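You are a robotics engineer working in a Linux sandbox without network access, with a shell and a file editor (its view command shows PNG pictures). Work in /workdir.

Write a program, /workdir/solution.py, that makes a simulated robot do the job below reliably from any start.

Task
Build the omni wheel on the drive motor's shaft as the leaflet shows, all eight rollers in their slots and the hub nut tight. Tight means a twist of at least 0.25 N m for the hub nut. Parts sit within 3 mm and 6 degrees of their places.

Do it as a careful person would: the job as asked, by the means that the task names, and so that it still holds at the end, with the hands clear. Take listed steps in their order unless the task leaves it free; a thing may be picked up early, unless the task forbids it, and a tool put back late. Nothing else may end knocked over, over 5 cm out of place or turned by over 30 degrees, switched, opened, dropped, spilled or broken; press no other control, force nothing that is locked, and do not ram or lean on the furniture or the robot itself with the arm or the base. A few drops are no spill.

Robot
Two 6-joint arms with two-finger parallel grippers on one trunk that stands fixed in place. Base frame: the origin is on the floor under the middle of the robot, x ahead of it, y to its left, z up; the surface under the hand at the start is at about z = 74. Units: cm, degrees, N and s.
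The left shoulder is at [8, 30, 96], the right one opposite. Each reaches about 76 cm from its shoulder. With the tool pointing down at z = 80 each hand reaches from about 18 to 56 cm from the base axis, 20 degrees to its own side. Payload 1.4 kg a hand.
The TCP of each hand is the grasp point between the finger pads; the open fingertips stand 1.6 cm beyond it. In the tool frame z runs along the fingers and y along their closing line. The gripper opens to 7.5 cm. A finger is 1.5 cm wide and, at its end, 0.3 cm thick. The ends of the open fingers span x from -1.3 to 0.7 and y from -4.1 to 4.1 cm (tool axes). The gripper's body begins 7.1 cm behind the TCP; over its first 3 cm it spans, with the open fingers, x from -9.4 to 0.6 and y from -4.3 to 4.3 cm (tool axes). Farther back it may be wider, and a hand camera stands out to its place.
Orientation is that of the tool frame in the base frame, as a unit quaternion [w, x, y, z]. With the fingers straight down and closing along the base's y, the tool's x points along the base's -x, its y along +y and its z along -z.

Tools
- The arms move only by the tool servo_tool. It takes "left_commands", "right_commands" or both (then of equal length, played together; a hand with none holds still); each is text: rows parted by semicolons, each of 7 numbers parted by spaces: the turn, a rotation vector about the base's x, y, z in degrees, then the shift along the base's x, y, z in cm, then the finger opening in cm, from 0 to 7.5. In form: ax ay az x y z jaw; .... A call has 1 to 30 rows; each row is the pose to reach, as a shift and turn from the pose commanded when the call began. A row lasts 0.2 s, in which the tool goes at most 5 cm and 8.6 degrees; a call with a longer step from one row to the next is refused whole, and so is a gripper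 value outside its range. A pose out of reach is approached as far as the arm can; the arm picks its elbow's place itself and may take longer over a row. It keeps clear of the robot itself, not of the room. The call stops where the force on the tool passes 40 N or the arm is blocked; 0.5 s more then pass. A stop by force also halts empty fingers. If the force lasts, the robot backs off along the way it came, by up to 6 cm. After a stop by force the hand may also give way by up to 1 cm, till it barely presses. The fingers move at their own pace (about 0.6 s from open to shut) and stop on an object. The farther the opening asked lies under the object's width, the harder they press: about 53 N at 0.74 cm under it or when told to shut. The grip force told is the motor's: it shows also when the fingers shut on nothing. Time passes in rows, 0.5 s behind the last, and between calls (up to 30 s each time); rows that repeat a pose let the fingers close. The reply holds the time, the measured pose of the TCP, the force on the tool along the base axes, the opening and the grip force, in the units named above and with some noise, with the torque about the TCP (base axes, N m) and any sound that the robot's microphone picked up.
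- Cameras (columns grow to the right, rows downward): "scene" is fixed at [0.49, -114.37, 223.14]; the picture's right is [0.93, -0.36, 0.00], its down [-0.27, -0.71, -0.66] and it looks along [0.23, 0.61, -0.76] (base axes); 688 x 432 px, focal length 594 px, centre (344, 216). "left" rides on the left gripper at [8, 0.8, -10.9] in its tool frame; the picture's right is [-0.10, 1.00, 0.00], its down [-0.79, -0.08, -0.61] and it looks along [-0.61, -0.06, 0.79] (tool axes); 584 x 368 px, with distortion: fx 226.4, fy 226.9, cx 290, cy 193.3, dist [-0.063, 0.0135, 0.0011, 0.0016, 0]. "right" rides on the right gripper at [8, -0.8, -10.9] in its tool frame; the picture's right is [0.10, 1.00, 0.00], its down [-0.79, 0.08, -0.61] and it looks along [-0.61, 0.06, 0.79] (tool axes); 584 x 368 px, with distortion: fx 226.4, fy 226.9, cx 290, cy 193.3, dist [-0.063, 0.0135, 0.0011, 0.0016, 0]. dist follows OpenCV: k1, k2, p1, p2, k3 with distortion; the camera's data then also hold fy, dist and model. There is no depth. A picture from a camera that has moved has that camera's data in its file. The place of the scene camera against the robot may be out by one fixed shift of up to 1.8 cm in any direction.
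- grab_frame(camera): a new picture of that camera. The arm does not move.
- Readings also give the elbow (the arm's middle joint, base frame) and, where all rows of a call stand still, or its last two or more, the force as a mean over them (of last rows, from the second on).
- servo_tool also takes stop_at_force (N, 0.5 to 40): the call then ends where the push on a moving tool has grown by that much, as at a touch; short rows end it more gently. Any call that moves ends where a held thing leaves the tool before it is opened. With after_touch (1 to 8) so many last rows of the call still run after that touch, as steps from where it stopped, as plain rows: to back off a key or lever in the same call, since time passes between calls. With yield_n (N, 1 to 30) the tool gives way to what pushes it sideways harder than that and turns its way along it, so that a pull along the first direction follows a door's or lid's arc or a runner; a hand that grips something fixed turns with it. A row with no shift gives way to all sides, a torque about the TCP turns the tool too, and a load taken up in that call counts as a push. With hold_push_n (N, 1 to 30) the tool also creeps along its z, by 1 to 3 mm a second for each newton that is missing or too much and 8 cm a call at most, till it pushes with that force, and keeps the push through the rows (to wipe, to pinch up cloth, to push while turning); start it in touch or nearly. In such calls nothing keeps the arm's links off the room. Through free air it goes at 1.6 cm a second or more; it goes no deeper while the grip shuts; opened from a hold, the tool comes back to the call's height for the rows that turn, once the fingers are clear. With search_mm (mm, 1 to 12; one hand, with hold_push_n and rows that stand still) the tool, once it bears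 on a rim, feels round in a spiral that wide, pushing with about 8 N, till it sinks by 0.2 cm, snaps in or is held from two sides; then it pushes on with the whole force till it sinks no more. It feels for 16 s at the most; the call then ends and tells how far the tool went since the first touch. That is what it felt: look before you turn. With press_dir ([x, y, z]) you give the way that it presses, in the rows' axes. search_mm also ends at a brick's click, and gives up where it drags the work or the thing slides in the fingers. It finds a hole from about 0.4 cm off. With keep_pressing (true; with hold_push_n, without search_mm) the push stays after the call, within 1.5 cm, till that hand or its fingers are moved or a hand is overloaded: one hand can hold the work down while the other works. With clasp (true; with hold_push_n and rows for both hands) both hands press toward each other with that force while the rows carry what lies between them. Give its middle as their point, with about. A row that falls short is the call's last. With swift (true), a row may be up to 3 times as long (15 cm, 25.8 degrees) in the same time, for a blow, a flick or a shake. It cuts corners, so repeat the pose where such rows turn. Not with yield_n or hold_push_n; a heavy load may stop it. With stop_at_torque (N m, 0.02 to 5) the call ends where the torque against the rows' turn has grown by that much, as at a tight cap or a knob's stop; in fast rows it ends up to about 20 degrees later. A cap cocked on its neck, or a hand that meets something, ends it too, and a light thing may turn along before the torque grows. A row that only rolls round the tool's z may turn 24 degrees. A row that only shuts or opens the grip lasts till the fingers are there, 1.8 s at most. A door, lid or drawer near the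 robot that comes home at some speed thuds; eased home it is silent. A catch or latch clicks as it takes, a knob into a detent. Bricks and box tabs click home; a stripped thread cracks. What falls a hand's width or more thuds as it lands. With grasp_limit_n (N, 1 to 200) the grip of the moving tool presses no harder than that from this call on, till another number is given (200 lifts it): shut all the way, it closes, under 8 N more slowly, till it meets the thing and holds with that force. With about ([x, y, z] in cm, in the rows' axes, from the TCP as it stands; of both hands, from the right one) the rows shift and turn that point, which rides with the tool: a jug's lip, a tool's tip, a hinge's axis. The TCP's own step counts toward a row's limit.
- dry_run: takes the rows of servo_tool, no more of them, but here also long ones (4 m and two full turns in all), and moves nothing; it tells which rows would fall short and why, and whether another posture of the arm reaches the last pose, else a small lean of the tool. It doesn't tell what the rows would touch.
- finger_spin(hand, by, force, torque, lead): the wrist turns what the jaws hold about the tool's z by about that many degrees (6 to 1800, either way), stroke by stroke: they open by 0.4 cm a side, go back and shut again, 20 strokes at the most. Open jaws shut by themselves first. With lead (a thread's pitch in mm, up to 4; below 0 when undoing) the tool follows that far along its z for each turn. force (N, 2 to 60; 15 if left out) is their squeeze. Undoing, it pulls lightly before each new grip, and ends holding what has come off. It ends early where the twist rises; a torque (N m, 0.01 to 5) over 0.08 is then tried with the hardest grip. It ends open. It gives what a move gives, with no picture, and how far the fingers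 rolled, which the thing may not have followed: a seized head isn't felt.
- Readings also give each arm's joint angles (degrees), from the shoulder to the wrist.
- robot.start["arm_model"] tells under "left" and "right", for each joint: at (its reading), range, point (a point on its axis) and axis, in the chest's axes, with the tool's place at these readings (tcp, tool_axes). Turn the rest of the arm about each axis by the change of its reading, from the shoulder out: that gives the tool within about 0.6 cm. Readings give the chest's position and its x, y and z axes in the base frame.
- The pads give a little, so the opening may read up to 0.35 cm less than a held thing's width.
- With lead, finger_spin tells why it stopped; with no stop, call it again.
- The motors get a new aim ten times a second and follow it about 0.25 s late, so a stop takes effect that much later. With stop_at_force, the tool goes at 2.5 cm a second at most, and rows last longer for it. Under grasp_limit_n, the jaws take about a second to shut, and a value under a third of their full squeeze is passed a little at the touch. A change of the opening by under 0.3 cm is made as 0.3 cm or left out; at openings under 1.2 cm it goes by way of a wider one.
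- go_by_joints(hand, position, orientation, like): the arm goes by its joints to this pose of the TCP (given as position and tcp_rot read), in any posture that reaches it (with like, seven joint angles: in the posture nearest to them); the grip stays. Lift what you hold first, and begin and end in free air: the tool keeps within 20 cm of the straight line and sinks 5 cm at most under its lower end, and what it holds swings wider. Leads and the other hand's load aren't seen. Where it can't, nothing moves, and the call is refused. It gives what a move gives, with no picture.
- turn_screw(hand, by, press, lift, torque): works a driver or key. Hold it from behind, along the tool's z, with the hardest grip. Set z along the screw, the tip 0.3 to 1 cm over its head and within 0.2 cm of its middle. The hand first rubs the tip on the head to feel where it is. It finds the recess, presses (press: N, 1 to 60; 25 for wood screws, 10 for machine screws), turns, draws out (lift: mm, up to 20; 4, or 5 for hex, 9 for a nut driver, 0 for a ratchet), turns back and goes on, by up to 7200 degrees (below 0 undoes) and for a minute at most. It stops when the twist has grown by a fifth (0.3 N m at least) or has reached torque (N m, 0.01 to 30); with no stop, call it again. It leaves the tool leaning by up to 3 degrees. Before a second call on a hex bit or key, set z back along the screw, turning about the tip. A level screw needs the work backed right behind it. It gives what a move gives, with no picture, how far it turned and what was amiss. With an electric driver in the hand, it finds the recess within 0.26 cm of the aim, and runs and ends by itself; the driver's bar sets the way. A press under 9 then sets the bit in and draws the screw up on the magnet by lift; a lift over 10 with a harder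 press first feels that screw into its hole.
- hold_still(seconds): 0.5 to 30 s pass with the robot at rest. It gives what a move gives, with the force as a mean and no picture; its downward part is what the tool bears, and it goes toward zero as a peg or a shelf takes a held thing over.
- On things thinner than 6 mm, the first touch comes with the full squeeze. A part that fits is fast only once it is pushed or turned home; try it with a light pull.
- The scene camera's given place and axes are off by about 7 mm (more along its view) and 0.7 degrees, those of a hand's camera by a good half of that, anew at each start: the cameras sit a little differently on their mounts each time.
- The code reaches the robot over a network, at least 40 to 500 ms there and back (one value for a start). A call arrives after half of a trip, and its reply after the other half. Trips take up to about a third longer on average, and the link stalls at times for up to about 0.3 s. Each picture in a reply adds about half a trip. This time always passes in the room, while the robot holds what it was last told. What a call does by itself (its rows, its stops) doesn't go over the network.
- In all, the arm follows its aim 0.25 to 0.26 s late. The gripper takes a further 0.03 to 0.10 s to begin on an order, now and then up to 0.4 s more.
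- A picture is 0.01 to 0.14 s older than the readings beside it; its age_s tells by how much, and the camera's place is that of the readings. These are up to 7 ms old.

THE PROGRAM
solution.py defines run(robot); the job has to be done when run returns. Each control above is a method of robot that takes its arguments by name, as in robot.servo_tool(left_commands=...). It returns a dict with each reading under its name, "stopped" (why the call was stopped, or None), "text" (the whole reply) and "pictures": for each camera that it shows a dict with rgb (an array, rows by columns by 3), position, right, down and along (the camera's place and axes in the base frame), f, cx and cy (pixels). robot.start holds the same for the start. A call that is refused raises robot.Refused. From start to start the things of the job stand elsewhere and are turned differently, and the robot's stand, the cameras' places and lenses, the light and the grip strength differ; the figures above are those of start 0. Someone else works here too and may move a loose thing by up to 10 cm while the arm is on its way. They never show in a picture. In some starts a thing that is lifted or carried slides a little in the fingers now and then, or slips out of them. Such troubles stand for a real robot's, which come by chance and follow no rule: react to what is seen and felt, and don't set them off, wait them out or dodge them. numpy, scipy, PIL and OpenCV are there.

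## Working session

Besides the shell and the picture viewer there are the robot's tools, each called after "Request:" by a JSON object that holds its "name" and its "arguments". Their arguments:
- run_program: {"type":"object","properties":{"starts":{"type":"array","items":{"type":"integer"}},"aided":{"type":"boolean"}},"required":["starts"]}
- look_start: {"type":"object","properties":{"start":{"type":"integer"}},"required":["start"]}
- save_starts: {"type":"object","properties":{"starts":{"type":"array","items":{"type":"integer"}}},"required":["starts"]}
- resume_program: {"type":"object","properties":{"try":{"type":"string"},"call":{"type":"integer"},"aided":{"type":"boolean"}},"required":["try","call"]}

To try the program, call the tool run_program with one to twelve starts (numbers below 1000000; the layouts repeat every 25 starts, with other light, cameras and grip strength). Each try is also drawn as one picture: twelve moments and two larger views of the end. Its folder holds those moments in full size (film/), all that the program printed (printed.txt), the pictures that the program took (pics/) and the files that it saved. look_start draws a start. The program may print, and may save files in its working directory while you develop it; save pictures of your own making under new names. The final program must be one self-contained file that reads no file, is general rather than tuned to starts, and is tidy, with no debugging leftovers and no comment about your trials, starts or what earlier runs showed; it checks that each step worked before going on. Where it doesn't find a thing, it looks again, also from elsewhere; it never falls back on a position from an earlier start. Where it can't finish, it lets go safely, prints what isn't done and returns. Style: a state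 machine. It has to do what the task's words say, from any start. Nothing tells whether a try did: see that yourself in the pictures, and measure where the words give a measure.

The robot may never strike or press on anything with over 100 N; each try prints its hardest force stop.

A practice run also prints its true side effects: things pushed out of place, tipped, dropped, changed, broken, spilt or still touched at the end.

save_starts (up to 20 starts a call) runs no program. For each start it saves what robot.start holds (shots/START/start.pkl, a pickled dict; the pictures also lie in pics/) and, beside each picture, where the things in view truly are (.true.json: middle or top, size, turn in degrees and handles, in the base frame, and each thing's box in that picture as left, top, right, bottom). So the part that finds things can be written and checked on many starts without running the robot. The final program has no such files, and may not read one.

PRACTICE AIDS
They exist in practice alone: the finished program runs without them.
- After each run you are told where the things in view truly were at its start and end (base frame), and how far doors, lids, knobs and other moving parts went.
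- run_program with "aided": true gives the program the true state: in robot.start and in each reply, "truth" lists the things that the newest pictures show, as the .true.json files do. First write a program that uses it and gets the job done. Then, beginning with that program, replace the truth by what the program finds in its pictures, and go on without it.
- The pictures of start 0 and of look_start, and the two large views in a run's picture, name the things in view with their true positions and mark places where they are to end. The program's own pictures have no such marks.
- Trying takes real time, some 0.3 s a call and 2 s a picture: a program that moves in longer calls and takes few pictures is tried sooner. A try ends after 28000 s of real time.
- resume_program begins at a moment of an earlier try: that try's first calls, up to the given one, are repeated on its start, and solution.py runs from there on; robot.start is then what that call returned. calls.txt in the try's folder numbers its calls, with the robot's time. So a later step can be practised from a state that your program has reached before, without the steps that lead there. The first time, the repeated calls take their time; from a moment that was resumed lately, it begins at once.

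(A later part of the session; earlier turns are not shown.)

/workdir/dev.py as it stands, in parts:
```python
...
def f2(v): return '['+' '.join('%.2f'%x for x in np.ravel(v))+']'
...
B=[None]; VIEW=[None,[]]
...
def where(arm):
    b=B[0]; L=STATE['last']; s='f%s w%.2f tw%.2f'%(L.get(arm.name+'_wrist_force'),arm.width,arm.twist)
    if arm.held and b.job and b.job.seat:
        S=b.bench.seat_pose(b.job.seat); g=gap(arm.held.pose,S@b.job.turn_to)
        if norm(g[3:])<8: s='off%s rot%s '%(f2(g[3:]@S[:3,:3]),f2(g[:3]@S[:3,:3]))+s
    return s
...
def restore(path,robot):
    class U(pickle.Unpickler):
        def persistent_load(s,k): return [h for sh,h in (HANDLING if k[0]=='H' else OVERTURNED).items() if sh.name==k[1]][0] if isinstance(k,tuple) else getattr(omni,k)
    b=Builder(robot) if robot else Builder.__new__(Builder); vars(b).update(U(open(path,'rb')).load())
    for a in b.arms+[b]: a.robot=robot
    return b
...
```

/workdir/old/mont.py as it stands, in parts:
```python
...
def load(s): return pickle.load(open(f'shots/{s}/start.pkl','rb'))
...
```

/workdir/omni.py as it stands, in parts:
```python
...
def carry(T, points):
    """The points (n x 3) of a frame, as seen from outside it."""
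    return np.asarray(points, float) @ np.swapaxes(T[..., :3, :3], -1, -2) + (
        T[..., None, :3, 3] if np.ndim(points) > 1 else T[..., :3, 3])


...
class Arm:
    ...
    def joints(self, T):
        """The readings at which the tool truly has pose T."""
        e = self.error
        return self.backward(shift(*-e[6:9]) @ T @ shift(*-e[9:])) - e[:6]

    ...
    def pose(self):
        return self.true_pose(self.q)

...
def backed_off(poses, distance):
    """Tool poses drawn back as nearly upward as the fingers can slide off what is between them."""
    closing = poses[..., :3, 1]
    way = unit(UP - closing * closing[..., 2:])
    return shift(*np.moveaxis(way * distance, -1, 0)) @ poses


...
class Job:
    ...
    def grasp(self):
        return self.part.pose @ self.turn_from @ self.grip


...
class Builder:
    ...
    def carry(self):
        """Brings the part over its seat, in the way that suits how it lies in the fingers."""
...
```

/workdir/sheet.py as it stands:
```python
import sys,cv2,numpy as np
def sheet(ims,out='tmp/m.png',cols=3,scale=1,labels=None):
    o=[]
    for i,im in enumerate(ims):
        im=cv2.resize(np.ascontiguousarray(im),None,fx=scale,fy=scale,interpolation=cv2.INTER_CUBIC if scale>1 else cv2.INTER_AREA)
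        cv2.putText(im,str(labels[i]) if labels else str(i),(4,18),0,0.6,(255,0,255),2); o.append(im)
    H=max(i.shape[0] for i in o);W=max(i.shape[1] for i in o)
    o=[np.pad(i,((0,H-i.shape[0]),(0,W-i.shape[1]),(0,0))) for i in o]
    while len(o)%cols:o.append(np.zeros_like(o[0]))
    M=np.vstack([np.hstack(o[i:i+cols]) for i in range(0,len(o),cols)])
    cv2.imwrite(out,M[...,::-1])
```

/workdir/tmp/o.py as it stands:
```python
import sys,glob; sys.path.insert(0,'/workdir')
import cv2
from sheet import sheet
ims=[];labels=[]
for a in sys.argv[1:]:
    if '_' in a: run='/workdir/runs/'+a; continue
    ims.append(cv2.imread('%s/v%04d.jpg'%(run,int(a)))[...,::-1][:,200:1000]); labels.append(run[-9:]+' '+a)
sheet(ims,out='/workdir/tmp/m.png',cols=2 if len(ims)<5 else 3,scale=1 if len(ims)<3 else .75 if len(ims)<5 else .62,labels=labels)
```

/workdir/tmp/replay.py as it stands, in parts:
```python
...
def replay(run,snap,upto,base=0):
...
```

```bash
cd /workdir/tmp && python3 o.py 045_start127 50 52 64 045_start121 227 229 264
```

```text
(no output)
```

View /workdir/tmp/m.png

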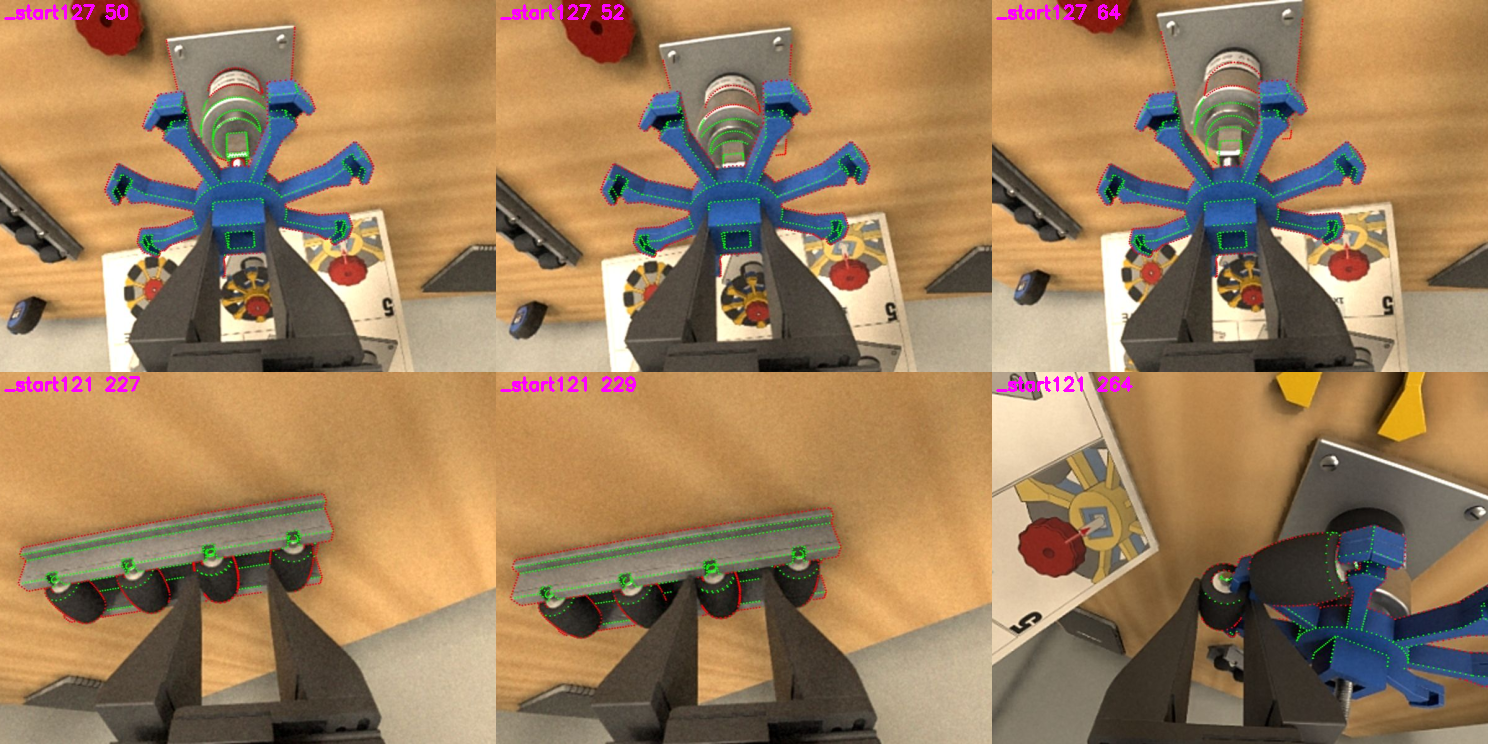

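```bash
cd /workdir/tmp && cat > t18.py <<'E'
from replay import *
run,snap,upto=sys.argv[1],sys.argv[2],int(sys.argv[3])
_tr=Arm.take_readings
def tr(arm,reply):
    _tr(arm,reply); b=B[0]
    if b and b.job and b.job.arm is arm:
        g=b.job.grasp; 
        print(STATE['n'],'in grasp frame',f2(carry(inv(g),arm.pose[:3,3])),'base',f2(arm.pose[:3,3]-g[:3,3]),'rot',f2(gap(arm.pose,g)[:3]),'q',f2(arm.q),'aim-q',f2(arm.aim-arm.q),reply[arm.name+'_wrist_force'])
Arm.take_readings=tr
b=replay(run,snap,upto)
print(f2(b.job.grasp[:3,:3].T),f2(b.job.grasp[:3,3]),f2(b.job.arm.joints(b.job.grasp)),f2(b.job.arm.joints(backed_off(b.job.grasp,2.5))),b.job.arm.friction,b.job.arm.sag)
E
python3 t18.py 045_start121 s0224_choose 230; python3 t18.py 045_start121 s0350_choose 357;  tail -42 ../runs/045_start121/dev.txt | head -30 | cut -c1-150
```

```text
226 in grasp frame [0.23 1.31 -3.01] base [-1.95 -0.37 2.63] rot [1.29 4.52 -1.00] q [4.00 31.24 108.93 22.96 18.79 44.18] aim-q [42.91 -31.15 -10.24 55.52 -18.69 -44.55] [-0.8, -0.7, 0.5]
228 in grasp frame [0.72 0.67 -1.92] base [-1.40 -0.76 1.45] rot [1.00 3.78 -1.21] q [4.00 33.43 108.92 20.78 18.65 44.46] aim-q [0.95 -1.19 -0.26 1.79 -1.81 0.22] [-5.0, -1.7, 7.9]
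230 in grasp frame [0.80 0.63 -1.77] base [-1.39 -0.80 1.28] rot [0.83 3.43 -1.06] q [4.00 33.72 109.33 19.69 18.65 44.48] aim-q [1.88 1.87 -1.13 -1.47 -2.90 1.08] [-6.4, -3.4, 24.2]
[-0.55 -0.72 -0.42 -0.79 0.61 0.01 0.25 0.34 -0.91] [47.48 36.40 76.45] [5.45 35.95 109.58 13.86 17.45 44.41] [5.42 32.48 108.38 18.54 17.46 44.44] [0.62 2.35 1.04 1.44 1.37 0.97] [ 0.11  1.    0.83  0.63 -0.48  0.03]
352 in grasp frame [-0.09 1.17 -2.41] base [-1.47 -0.05 2.23] rot [-0.76 1.40 -0.43] q [5.90 31.11 111.18 18.34 16.62 43.71] aim-q [41.31 -30.95 -12.61 60.06 -19.26 -45.98] [-0.5, -0.5, 2.9]
354 in grasp frame [0.53 0.56 -0.46] base [-0.85 -0.20 0.20] rot [0.02 -0.14 0.21] q [5.35 34.23 111.92 13.29 17.46 44.86] aim-q [0.19 -1.63 -3.42 9.33 -0.48 -0.39] [0.2, -0.7, 1.9]
356 in grasp frame [0.47 0.51 0.37] base [-0.58 0.10 -0.53] rot [0.70 -0.69 -0.25] q [5.35 35.21 112.68 10.57 17.97 43.82] aim-q [-0.35 0.58 -4.85 10.41 0.27 1.68] [-3.3, -0.8, 12.1]
357 in grasp frame [0.26 0.30 0.46] base [-0.27 0.15 -0.53] rot [0.83 -1.26 -0.47] q [5.35 35.37 112.53 9.89 17.97 43.57] aim-q [-0.35 3.46 -3.08 6.16 0.27 -0.25] [-2.1, -1.3, 11.4]
[-0.56 -0.72 -0.42 -0.79 0.61 0.01 0.25 0.34 -0.91] [47.42 36.34 76.53] [5.36 35.70 109.81 13.83 17.44 44.26] [5.33 32.23 108.59 18.53 17.45 44.29] [0.59 2.27 1.04 1.44 1.35 0.85] [ 0.14  1.    0.6   0.85 -0.5   0.04]
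PUT_DOWN @361 t=672
   fit 362 roller q0.93 n28 e20 b-0.21 [-0.39 0.23 0.18 0.01 0.02 -0.02] 
** SETBACK 362 there is no place to put the roller
RECOVER @362 t=672
   relax 363 f[-2.8, -1.2, 10.8] w2.42 tw-0.01
   glide 364 f[1.2, -0.1, -2.0] w2.42 tw0.03
PUT_DOWN @364 t=678
   fit 365 roller q1.00 n28 e23 b-0.17 [0.10 0.03 -0.25 -0.01 -0.02 0.01] 
** SETBACK 365 there is no place to put the roller
RECOVER @365 t=678
   relax 366 f[-2.2, -1.1, 5.9] w2.42 tw0.06
   glide 367 f[1.5, 0.5, -1.6] w2.42 tw0.01
PUT_DOWN @367 t=683
   fit 368 roller q0.95 n28 e21 b-0.16 [0.04 0.08 -0.24 0.00 0.00 -0.00] 
** SETBACK 368 there is no place to put the roller
RECOVER @368 t=683
   relax 369 f[0.9, -1.3, 1.3] w2.42 tw0.03
   glide 370 f[0.4, -0.3, -0.3] w2.42 tw0.02
PUT_DOWN @370 t=689
   fit 371 roller q0.98 n25 e22 b-0.21 [-0.02 -0.02 0.06 -0.03 -0.03 0.01] 
** SETBACK 371 there is no place to put the roller
Traceback (most recent call last):
  File "/workdir/dev.py", line 117, in run
    b=B[0]=Builder(r); b.run()
                       ~~~~~^^
  File "/workdir/omni.py", line 1311, in run
    state = state()
  File "/workdir/dev.py", line 33, in g
    r=f(self,*a,**k); after(self,r,*a,**k); return r
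  File "/workdir/omni.py", line 1735, in put_down
```

```bash
cd /workdir/tmp && python3 - <<'E'
from replay import *
C=pickle.load(open('/workdir/runs/045_start121/calls.pkl','rb'))
b=restore('/workdir/runs/045_start121/s0284_recover.pkl',None); a=b.arms[1]
for n in list(range(249,252))+list(range(261,268))+list(range(282,295)):
    name,kw,o=C[n]
    if name!='servo_tool': continue
    rows=kw['right_commands'].split(';')
    print(n,len(rows),rows[-1],'|',o['right_position'],o['right_joint angles'],o['right_wrist_force'],str(o['stopped'])[:30])
print(C[288][2]['text'][:1500])
E
for r in ../runs/04[35]*; do tail -1 $r/dev.txt | cut -c1-170; done
```

```text
249 23 -4.718 -18.728 22.228 9.667 35.027 7.273 0.000 | [56.75, -1.2, 88.59] [28.5, 62.2, 0.0, 33.7, 60.6, 72.9, -63.9] [-2.1, -1.1, -0.2] None
251 9 8.309 0.338 -0.842 0.521 -0.296 -1.779 0.000 | [56.62, -2.27, 84.92] [25.7, 57.3, 0.0, 52.2, 45.6, 66.6, -61.8] [-1.2, -0.1, -1.0] None
261 14 -2.536 4.792 0.000 -0.983 -0.520 -5.235 0.000 | [55.93, -1.13, 83.91] [27.2, 58.1, 0.0, 52.7, 44.7, 67.1, -61.9] [-4.3, -3.4, 5.0] None
262 19 -5.127 0.016 1.381 -0.118 -1.089 -0.239 0.000 | [56.64, -1.73, 83.17] [27.2, 60.6, 0.0, 49.3, 47.0, 69.8, -64.8] [-3.1, 0.0, 1.5] None
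263 8 -3.026 1.487 -0.677 -0.548 0.368 -0.796 0.000 | [56.73, -1.48, 82.64] [28.3, 63.7, 0.0, 43.7, 50.7, 73.2, -64.2] [-1.2, -1.1, 1.6] None
265 8 3.374 -5.431 1.105 2.679 0.422 2.598 0.000 | [57.28, -1.6, 83.21] [27.9, 65.0, 0.0, 40.0, 52.9, 73.0, -64.9] [-3.1, -1.6, -0.6] None
266 7 0.647 -1.199 0.000 0.461 0.249 3.804 0.000 | [58.08, -1.18, 85.5] [28.0, 68.8, 0.0, 27.7, 60.4, 73.0, -65.1] [2.8, 1.3, -0.7] None
267 8 8.222 2.342 -1.998 -0.844 -0.165 -0.413 0.000 | [57.39, -1.71, 86.9] [25.7, 56.1, 0.0, 51.1, 44.9, 65.9, -62.4] [-3.9, -1.7, -0.2] None
282 8 1.407 4.028 3.686 -0.596 -0.149 -0.359 0.000 | [56.85, -1.34, 83.34] [27.9, 67.7, 0.0, 34.1, 58.2, 71.2, -66.4] [-1.9, -1.3, 3.0] None
284 10 2.492 -7.636 0.152 3.060 0.897 3.527 0.000 | [57.37, -1.12, 83.79] [27.8, 71.0, 0.0, 26.5, 62.2, 71.1, -66.8] [0.8, 0.3, -0.3] None
285 3 0.254 -0.304 0.295 0.540 0.236 0.462 0.000 | [57.9, -0.9, 84.34] [27.8, 75.2, 0.0, 17.1, 66.5, 71.1, -66.9] [0.2, 1.0, 0.8] None
286 9 1.311 -2.432 -0.000 -1.199 -0.646 4.277 0.000 | [57.82, -0.94, 83.63] [27.8, 75.6, 0.0, 17.8, 65.9, 71.1, -67.0] [0.4, -0.2, -1.2] None
288 20 -5.026 5.419 -34.197 -25.258 -1.527 -11.653 0.000 | [58.66, -0.48, 85.45] [27.8, 73.7, 0.0, 18.4, 64.1, 71.1, -66.9] [-1.1, 0.0, 1.5] None
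289 30 3.780 -4.326 28.235 24.945 4.958 7.940 0.000 | [58.48, -0.59, 85.21] [27.8, 74.0, 0.0, 18.1, 64.7, 71.1, -66.9] [-1.8, -0.4, -0.4] None
290 30 -1.502 2.019 -7.718 -5.337 1.567 -2.758 0.000 | [56.41, -1.31, 82.31] [30.4, 58.6, 0.0, 55.4, 40.0, 79.7, -58.7] [7.4, -1.8, 1.6] None
291 30 -0.901 0.984 -7.870 -6.701 -0.352 -2.692 0.000 | [56.77, -1.6, 82.34] [31.8, 50.4, 0.0, 75.7, 16.8, 87.2, -51.9] [1.3, 0.4, -0.7] stopped in row 25 (right hand)
292 2 0.589 -0.643 -0.291 -0.086 0.145 0.535 0.000 | [56.77, -1.61, 82.35] [31.8, 50.3, 0.0, 75.8, 16.7, 87.2, -51.8] [3.9, 1.2, -1.4] None
293 3 0.000 0.000 0.000 0.000 0.000 0.000 3.600 | [56.99, -1.67, 82.59] [31.7, 50.1, 0.0, 76.0, 16.0, 87.5, -52.0] [2.7, 0.7, 1.4] None
294 8 -0.063 -0.403 -0.914 -1.833 0.327 3.233 3.600 | [54.73, -1.02, 85.07] [33.7, 44.8, 0.0, 79.2, 18.6, 88.4, -49.8] [2.9, 1.9, -0.4] None
time: 536.6
left_position: [22.62, 47.44, 99.34]
left_tcp_rot: [0.05, -0.387, 0.92, -0.016]
left_wrist_force: [0.6, 0.0, 0.5]
left_torque: [0.03, -0.02, 0.03]
left_width: 0.82
left_gripper_force: 0.0
left_joint angles: [-48.7, -1.3, 0.0, 102.3, 74.6, 85.8, -2.9]
left_elbow: [6.89, 31.1, 122.4]
right_position: [58.66, -0.48, 85.45]
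right_tcp_rot: [-0.246, 0.733, -0.629, -0.083]
right_wrist_force: [-1.1, 0.0, 1.5]
right_torque: [0.01, 0.0, -0.02]
right_width: 2.42
right_gripper_force: 56.8
right_joint angles: [27.8, 73.7, 0.0, 18.4, 64.1, 71.1, -66.9]
right_elbow: [30.19, -17.2, 103.4]
right hand out of reach, approached as far as the arm can: row 1 (row 1: the arm can't take that pose from this posture; short by 3.4 cm and 1.0 degrees)
right joints allow a turn about the tool's z of: [0.0, -50.0]
chest position: [0.0, -0.01, 96.0]
chest axes: [[1.0, 0.0, 0.0], [0.0, 1.0, 0.0], [0.0, 0.0, 1.0]]
stops so far: 1, the hardest at 40 N
friction ['[0.53 1.44 0.96 0.79 0.74 0.69]', '[0.47 1.41 0.83 0.87 0.61 0.61]'] sag ['[-0.01 -0.30 -0.19 0.01 0.00 -0.02]', '[0.04 -0.33 -0.23 -0.16 -0.07 -0.16]']
friction ['[0.42 1.29 0.76 0.81 0.62 0.82]', '[0.53 1.54 0.84 0.96 0.82 0.76]'] sag ['[-0.11 -0.10 -0.27 -0.01 0.01 0.09]', '[0.00 -0.39 -0.04 -0.28 0.09 -0.06]']
friction ['[0.55 1.47 0.69 0.73 0.84 0.72]', '[0.56 1.76 0.64 1.00 0.90 0.68]'] sag ['[0.03 -0.10 -0.03 -0.30 -0.03 -0.12]', '[-0.05 -0.15 0.19 -0.46 -0.08 -0.02]']
friction ['[0.56 1.46 0.68 0.67 0.71 0.68]', '[0.46 1.66 0.81 0.94 0.86 0.75]'] sag ['[-0.00 -0.26 -0.20 -0.02 -0.06 -0.03]', '[0.03 -0.50 0.01 -0.34 0.01 0.06]']
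friction ['[0.52 1.55 0.51 0.67 0.96 0.69]', '[0.50 1.50 0.69 0.68 0.82 0.64]'] sag ['[-0.02 -0.02 -0.28 -0.20 0.02 0.05]', '[0.05 -0.29 -0.34 0.08 0.02 -0.08]']
friction ['[0.54 1.49 0.70 0.68 0.81 0.76]', '[0.48 1.55 0.57 1.07 0.88 0.59]'] sag ['[-0.06 -0.18 -0.25 0.00 0.03 0.05]', '[-0.03 -0.39 -0.19 -0.23 -0.02 0.12]']
friction ['[0.48 1.25 0.85 0.87 0.86 0.62]', '[0.48 1.54 0.48 0.51 0.69 0.81]'] sag ['[0.02 -0.19 -0.30 -0.00 0.07 0.00]', '[-0.00 -0.35 -0.20 -0.00 -0.04 0.04]']
friction ['[0.58 1.56 0.69 0.70 0.77 0.69]', '[0.45 1.48 0.78 0.89 0.81 0.69]'] sag ['[-0.01 -0.27 -0.10 -0.16 -0.01 0.03]', '[-0.04 -0.35 -0.45 -0.04 -0.03 -0.01]']
friction ['[0.55 1.63 0.86 0.87 0.73 0.72]', '[0.51 1.67 0.80 0.89 0.77 0.88]'] sag ['[0.02 -0.11 -0.40 0.07 -0.07 0.05]', '[0.07 -0.30 -0.11 -0.17 -0.13 -0.31]']
friction ['[0.48 1.48 0.67 0.84 0.74 0.74]', '[0.51 1.60 0.83 0.96 0.82 0.73]'] sag ['[-0.04 -0.30 -0.19 -0.07 0.01 -0.04]', '[-0.03 -0.31 -0.26 -0.13 0.01 0.04]']
friction ['[0.53 1.51 0.63 0.73 0.75 0.64]', '[0.65 1.34 0.78 0.92 0.84 0.80]'] sag ['[-0.07 -0.34 -0.22 -0.03 0.12 0.09]', '[0.27 -0.65 0.07 0.02 -0.35 -0.24]']
friction ['[0.49 1.42 0.81 0.83 0.73 0.59]', '[0.51 1.59 0.53 0.77 0.76 0.56]'] sag ['[0.04 -0.21 -0.31 -0.03 -0.03 -0.03]', '[-0.04 -0.43 -0.30 0.01 0.10 -0.09]']
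friction ['[0.82 1.54 0.70 0.60 0.91 0.70]', '[0.41 1.55 0.71 0.93 0.76 0.63]'] sag ['[-0.36 0.12 -0.73 0.29 -0.02 -0.07]', '[0.18 -0.82 0.51 -0.49 -0.12 -0.33]']
friction ['[0.46 1.55 0.59 0.71 0.84 0.58]', '[0.50 1.73 0.85 0.89 0.83 0.72]'] sag ['[-0.03 -0.19 -0.35 0.10 -0.02 0.08]', '[-0.04 -0.37 -0.11 -0.35 -0.01 0.09]']
friction ['[0.48 2.11 0.97 1.24 1.16 0.86]', '[0.59 1.56 0.75 1.16 0.89 0.63]'] sag ['[-0.18 0.48 -0.40 -0.27 0.06 0.10]', '[0.41 -0.54 -0.07 0.19 -0.59 -0.98]']
friction ['[0.50 1.86 0.97 1.36 1.34 1.28]', '[0.49 1.58 0.75 0.82 0.86 0.71]'] sag ['[0.01 -0.71 0.14 -0.49 -0.49 -0.65]', '[-0.03 -0.58 0.29 -0.39 -0.04 0.07]']
friction ['[0.48 1.34 0.75 0.65 0.83 0.71]', '[0.51 1.39 0.64 0.76 0.76 0.78]'] sag ['[0.01 -0.27 -0.22 -0.04 -0.05 0.01]', '[0.02 -0.48 -0.15 -0.04 -0.15 -0.00]']
friction ['[0.46 1.38 0.72 0.66 0.75 0.65]', '[0.52 1.80 0.76 0.77 0.76 0.79]'] sag ['[0.01 -0.25 -0.15 -0.03 0.09 0.01]', '[0.00 -0.31 -0.05 -0.17 -0.05 -0.01]']
friction ['[0.55 1.53 0.41 0.59 0.74 0.80]', '[0.55 1.79 0.67 0.82 0.84 0.70]'] sag ['[-0.01 -0.08 -0.47 0.17 0.04 0.03]', '[-0.01 -0.34 -0.12 -0.24 -0.01 -0.01]']
friction ['[0.45 1.53 0.79 0.76 0.83 0.72]', '[0.52 1.55 0.68 0.87 0.82 0.75]'] sag ['[-0.03 -0.37 -0.15 -0.16 0.02 -0.11]', '[-0.06 -0.43 0.07 -0.35 0.08 0.06]']
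friction ['[0.58 1.35 0.78 0.69 0.73 0.68]', '[0.53 1.63 0.70 0.90 0.69 0.66]'] sag ['[-0.01 -0.13 -0.27 0.03 -0.03 0.15]', '[-0.09 -0.38 0.17 -0.55 0.08 0.12]']
friction ['[0.59 2.49 1.04 1.44 1.35 0.85]', '[0.71 1.58 0.92 1.10 0.78 0.90]'] sag ['[0.14 0.78 0.23 1.00 -0.50 0.04]', '[0.16 -0.63 0.58 -0.92 0.00 -0.21]']
friction ['[0.50 1.48 0.73 0.60 0.72 0.59]', '[0.49 1.58 0.77 0.91 0.91 0.59]'] sag ['[-0.00 -0.15 -0.42 0.14 0.04 0.04]', '[-0.00 -0.33 -0.40 -0.10 0.08 -0.07]']
friction ['[0.48 1.47 0.76 0.76 1.02 0.74]', '[0.54 1.47 0.64 0.96 0.80 0.75]'] sag ['[-0.02 -0.05 -0.39 0.21 -0.09 0.06]', '[0.11 -0.68 0.01 -0.06 -0.11 -0.27]']
```

```bash
cd /workdir && ls && ls runs | tail -30 && wc -l src/*.py && cat src/a_head.py src/b_shapes.py
```

```text
__pycache__
build.sh
dbg.py
dev.py
dev_solution.py
kin.py
old
omni.py
pics
runs
sheet.py
shots
solution.py
src
start0
tmp
v0000.jpg
vis.py
038_start5
039_start6
040_start0
041_start0
042_start0
043_start100
043_start101
043_start102
043_start103
043_start104
043_start105
043_start106
043_start107
043_start108
043_start109
043_start111
043_start113
044_start101
045_start110
045_start112
045_start114
045_start115
045_start116
045_start117
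045_start118
045_start119
045_start120
045_start121
045_start122
045_start127
  108 src/a_head.py
  185 src/b_shapes.py
  244 src/c_view.py
  243 src/d_arm.py
  232 src/e_bench.py
  264 src/f_plan.py
  497 src/g_task.py
 1773 total
"""Builds the omni wheel on the motor shaft: slotted half, eight rollers, cover, hub nut.

Everything is found with the hand cameras by fitting the parts' outlines to the pictures.
A survey calibrates both arms; every grasp and insertion is then corrected from a close look.
Units are cm, degrees and newtons; poses are 4x4 matrices, often stacked in arrays.
"""
from collections import Counter
from dataclasses import dataclass, replace
from functools import cached_property
from itertools import islice, product

import cv2
import numpy as np
from scipy.ndimage import gaussian_filter1d
from scipy.optimize import least_squares, linear_sum_assignment
from scipy.spatial import ConvexHull
from scipy.spatial.transform import Rotation

TABLE = 74.0
BENCH = np.array([[21.0, -54.0], [73.0, 64.0]])   # the part of the table top that is searched


class Setback(Exception):
    """A step did not work; the state machine looks at things afresh and goes on."""


# ---------------------------------------------------------------- rigid geometry

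def rot(axis, degrees):
    """Turn about axis 0, 1 or 2."""
    a = np.radians(degrees)
    T = np.tile(np.eye(4), np.shape(a) + (1, 1))
    i, j = (axis + 1) % 3, (axis + 2) % 3
    T[..., i, i] = T[..., j, j] = np.cos(a)
    T[..., j, i] = np.sin(a)
    T[..., i, j] = -np.sin(a)
    return T


def shift(x, y=0.0, z=0.0):
    v = np.stack(np.broadcast_arrays(x, y, z), -1)
    T = np.tile(np.eye(4), v.shape[:-1] + (1, 1))
    T[..., :3, 3] = v
    return T


def frame(R, p):
    T = shift(*p)
    T[:3, :3] = R
    return T


def inv(T):
    return np.linalg.inv(T)


def carry(T, points):
    """The points (n x 3) of a frame, as seen from outside it."""
    return np.asarray(points, float) @ np.swapaxes(T[..., :3, :3], -1, -2) + (
        T[..., None, :3, 3] if np.ndim(points) > 1 else T[..., :3, 3])


def norm(v):
    return np.linalg.norm(v, axis=-1)


def unit(v):
    return v / np.maximum(norm(v), 1e-9)[..., None]


def gap(A, B):
    """Turn vector and shift that take pose B to pose A."""
    R = A[..., :3, :3] @ np.swapaxes(B[..., :3, :3], -1, -2)
    turn = Rotation.from_matrix(R.reshape(-1, 3, 3)).as_rotvec(degrees=True)
    return np.concatenate([turn.reshape(R.shape[:-1]), A[..., :3, 3] - B[..., :3, 3]], -1)


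def nudge(T, step):
    """The inverse of gap: pose T turned about its own origin and shifted."""
    R = Rotation.from_rotvec(np.array(step[:3], float), degrees=True).as_matrix()
    return frame(R @ T[:3, :3], T[:3, 3] + step[3:6])


def heading(T):
    return np.degrees(np.arctan2(T[..., 1, 0], T[..., 0, 0]))


def tilt(T):
    return np.degrees(np.arccos(np.clip(T[..., 2, 2], -1, 1)))


def level(T, height):
    """Pose T set upright at the given height."""
    return shift(T[0, 3], T[1, 3], height) @ rot(2, heading(T))


def unrolled(T):
    """Pose T turned about its x till its y is level."""
    return T @ rot(0, np.degrees(np.arctan2(-T[2, 1], T[2, 2])))


def wrap(angle, period=360.0):
    return (angle + period / 2) % period - period / 2


UP = np.array([0, 0, 1.0])
DOWN = rot(1, 180.0)      # the tool pointing down
OVER = rot(0, 180.0)      # a part upside down


# ---------------------------------------------------------------- shapes of the things

WOOD, BLUE, YELLOW, RED, GREY, DARK, STEEL = range(7)
COLOURS = np.array([[150, 112, 68], [25, 55, 115], [150, 120, 14], [130, 20, 17],
                    [105, 105, 107], [40, 40, 40], [125, 125, 125]], float)


class Shape:
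    """A union of convex solids, each with a colour, and sample points along its edges."""

    def __init__(self, name, solids, period=360.0):
        self.name, self.period = name, period      # it looks the same after a turn by the period
        self.corners = [np.asarray(corners, float) for corners, _ in solids]
        self.colours = np.array([colour for _, colour in solids])
        self.middles = np.array([c.mean(0) for c in self.corners])
        self.radii = np.array([norm(c - m).max() for c, m in zip(self.corners, self.middles)])
        self.low, self.high = np.vstack(self.corners).min(0), np.vstack(self.corners).max(0)
        self.radius = norm(np.vstack(self.corners)).max()
        self.planes, samples = [], []
        for corners in self.corners:
            hull = ConvexHull(corners)
            faces = hull.equations
            self.planes.append(faces[np.unique(faces.round(4) + 0.0, axis=0, return_index=True)[1]])
            for i, j in product(range(len(faces)), range(3)):
                other = hull.neighbors[i, j]
                if other > i and faces[i, :3] @ faces[other, :3] < 0.99995:
                    a, b = corners[np.delete(hull.simplices[i], j)]
                    length = norm(b - a)
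                    count = max(1, round(length / 0.2))
                    samples += [(*a + (b - a) * (k + 0.5) / count, *(b - a) / length, *faces[i, :3],
                                 *faces[other, :3], length / count) for k in range(count)]
        self.edges = self.real_edges(np.array(samples))

    def real_edges(self, edges):
        """Drops the samples on seams between the solids."""
        point, along, first, second = (edges[:, None, k:k + 3] for k in (0, 3, 6, 9))
        angle = (np.arange(16)[:, None] + 0.37) * np.pi / 8
        ring = point + 0.012 * (np.cos(angle) * first + np.sin(angle) * np.cross(along, first))
        filled = (self.distance(ring.reshape(-1, 3), 0.01) < 1e-4).reshape(-1, 16).sum(1)
        smooth = (first * second).sum((1, 2)) > 0.9
        return edges[np.where(smooth, filled <= 8, (filled <= 7) | ((filled >= 10) & (filled <= 14)))]

    def distance(self, points, reach):
        """A lower bound of the points' signed distance from the shape, good up to reach."""
        result = np.ones(len(points)) * reach
        near = np.flatnonzero(np.maximum(self.low - points, points - self.high).max(1) < reach)
        for planes, middle, radius in zip(self.planes, self.middles, self.radii):
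            i = near[norm(points[near] - middle) < radius + np.maximum(result[near], 0)]
            result[i] = np.minimum(result[i], (points[i] @ planes[:, :3].T + planes[:, 3]).max(1))
        return result

    def cast(self, origin, rays):
        """Depth, colour and surface normal where rays from the origin first meet the shape."""
        depth, colour, normal = np.full(len(rays), np.inf), np.full(len(rays), WOOD), np.zeros_like(rays)
        offset = self.middles - origin
        near = (offset ** 2).sum(1) - (rays @ offset.T) ** 2 < self.radii ** 2
        for k in np.flatnonzero(near.any(0)):
            i, planes = np.flatnonzero(near[:, k]), self.planes[k]
            slope = rays[i] @ planes[:, :3].T + 1e-12
            reach = -(planes[:, :3] @ origin + planes[:, 3]) / slope
            entries = np.where(slope < 0, reach, -np.inf)
            enter, leave = entries.max(1), np.where(slope > 0, reach, np.inf).min(1)
            hit = (enter > 0) & (enter < leave) & (enter < depth[i])
            i = i[hit]
            depth[i], colour[i], normal[i] = enter[hit], self.colours[k], planes[entries[hit].argmax(1), :3]
        return depth, colour, normal


def prism(outline, bottom, top):
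    return np.array([[x, y, z] for z in (bottom, top) for x, y in outline], float)


def box(x0, x1, y0, y1, bottom, top):
    return prism([(x0, y0), (x1, y0), (x1, y1), (x0, y1)], bottom, top)


def lathe(*profile, sides=32):
    angles = np.arange(sides) * 2 * np.pi / sides
    return np.array([[r * np.cos(a), r * np.sin(a), z] for r, z in profile for a in angles])


def around(solids, count, colour):
    return [(carry(rot(2, 360 * k / count), solid), colour) for k in range(count) for solid in solids]


def wheel_solids(colour, hole, hub, spoke, heads):
    """A hub with a square hole and eight spokes; heads lists the steps of their ends: from, to, height."""
    arc = [(2.61 * np.cos(a), 2.61 * np.sin(a)) for a in np.linspace(-np.pi / 4, np.pi / 4, 11)]
    slope = np.tan(np.pi / 8)
    arms = [carry(rot(2, 22.5), box(2.5, 5.6, -0.3, 0.3, 0, spoke))]
    arms += [prism([(a, 1.7), (b, 1.7), (b, b * slope), (a, a * slope)], 0, height) * [1, side, 1]
             for a, b, height in heads for side in (1, -1)]
    return around([prism([(hole, -hole), *arc, (hole, hole)], 0, hub)], 4, colour) + around(arms, 8, colour)


def cradle_solids():
    notches = [-9] + [y + d for y in CRADLE_SEATS[:, 1, 3] for d in (-0.32, 0.32)] + [9]
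    wall = [box(1.7, 2.49, -9, 9, 0.6, 1.92)]
    wall += [box(1.7, 2.49, a, b, 1.92, 2.32) for a, b in zip(notches[::2], notches[1::2])]
    return [(box(-3.01, 3.01, -9, 9, 0, 0.6), GREY)] + around(wall, 2, GREY)


def roller_solids():
    """The barrel is a hair under size, as dark things look in a picture."""
    barrel = lathe(*[(1.285 - 0.17 * f * f, 1.535 * f) for f in np.linspace(-1, 1, 7)], sides=24)
    solids = [(barrel, DARK), (lathe((0.65, -1.66), (0.65, 1.66), sides=16), STEEL),
              (lathe((0.25, -2.15), (0.25, 2.15), sides=16), STEEL)]
    return [(corners[:, [2, 0, 1]], colour) for corners, colour in solids]


def nut_solids():
    angles = np.radians(7.5 * np.arange(-2, 3))
    lobe, hole = np.c_[np.cos(angles), np.sin(angles)], [(0.41, 0.11), (0.41, -0.11)]
    rim = [prism([*hole, *lobe * (np.c_[[2.22, 2.31, 2.4, 2.31, 2.22]] - bevel)], 0.55, NUT_HEIGHT - 0.1 + bevel)
           for bevel in (0, 0.1)]
    return around([np.vstack(rim), prism([*hole, *lobe[::2] * 1.65], 0, 0.55)], 12, RED)


def finger_solids(side):
    sections = [[(x, side * y, z) for x in (back, front) for y in (0.024, 0.024 + thickness)]
                for z, back, front, thickness in FINGER_SECTIONS]
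    return [(np.array(a + b), DARK) for a, b in zip(sections, sections[1:])]


COLLAR, SQUARE_TOP, STUD_TOP = 7.8, 10.38, 12.68      # heights on the motor
HUB, BOSS_TOP, COVER_HEIGHT, NUT_HEIGHT = 1.17, 2.8, 1.76, 1.75
FINGER_SECTIONS = np.array([(1.6, -0.67, 0.636, 0.277), (-0.8, -2.37, 0.566, 0.712), (-5.3, -5.14, 0.765, 2.37)])
CRADLE_SEATS = shift(0, (np.arange(4) - 1.5) * 4.6, 2.13)
SLOTS = rot(2, 45.0 * np.arange(8)) @ shift(6.0, 0, 0.85) @ rot(2, 90.0)     # a roller's axis is its x

MOTOR = Shape('motor', [
    (box(-4.93, 4.93, -4.93, 4.93, 0.7, 0.8), STEEL),
    (box(-4.93, 4.93, -4.93, 4.93, 0, 0.7), WOOD),        # the plate's sides mirror the table
    (lathe((2.44, 0.8), (2.44, 4.58)), DARK),
    (lathe((2.7, 4.58), (2.7, 6.6)), STEEL), (lathe((1.77, 6.6), (1.77, COLLAR)), STEEL),
    (np.vstack([box(-0.7, 0.7, -0.7, 0.7, COLLAR, SQUARE_TOP - 0.15),
                box(-0.56, 0.56, -0.56, 0.56, COLLAR, SQUARE_TOP)]), STEEL),
    (lathe((0.4, SQUARE_TOP), (0.4, STUD_TOP - 0.12), (0.29, STUD_TOP), sides=20), DARK)], 90)
HALF = Shape('slotted half', [
    *wheel_solids(BLUE, 0.715, HUB, 1.12, [(4.59, 5.72, 1.12), (5.72, 6.29, 0.6), (6.29, 6.65, 1.12)]),
    *around([prism([(0.715, -0.715), (1.3, -1.3), (1.3, 1.3), (0.715, 0.715)], HUB, BOSS_TOP)], 4, BLUE)], 90)
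COVER = Shape('cover', wheel_solids(YELLOW, 1.32, COVER_HEIGHT, 0.78, [(4.59, 6.65, 0.78)]), 90)
NUT = Shape('hub nut', nut_solids(), 30)
ROLLER = Shape('roller', roller_solids(), 180)
CRADLE = Shape('cradle', cradle_solids(), 180)
FINGERS = [Shape('finger', finger_solids(side)) for side in (1, -1)]
PALM = box(-9.4, 1.8, -7.2, 7.2, -11.0, -5.0)


class Thing:
    """A shape at a pose."""

    def __init__(self, shape, pose):
        self.shape, self.pose = shape, pose
        self.grip = None        # its pose in the tool's frame while it is held
        self.cradle = None      # the cradle that a roller lies in

    @property
    def place(self):
        return self.pose[:3, 3]

    @property
    def table_height(self):
        """The height of its origin when it lies level on the table."""
        return TABLE - self.shape.low[2]

    @property
    def overturned(self):
        return self.pose[2, 2] < 0

    def moved(self, motion):
        return Thing(self.shape, motion @ self.pose)


def cast(things, origin, rays):
    """Depth, colour and surface normal of what the rays meet first."""
    depth, colour, normal = np.full(len(rays), np.inf), np.full(len(rays), WOOD), np.zeros_like(rays)
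    for thing in things:
        R = thing.pose[:3, :3]
        d, c, n = thing.shape.cast((origin - thing.place) @ R, rays @ R)
        first = d < depth
        depth[first], colour[first], normal[first] = d[first], c[first], n[first] @ R.T
    return depth, colour, normal
```

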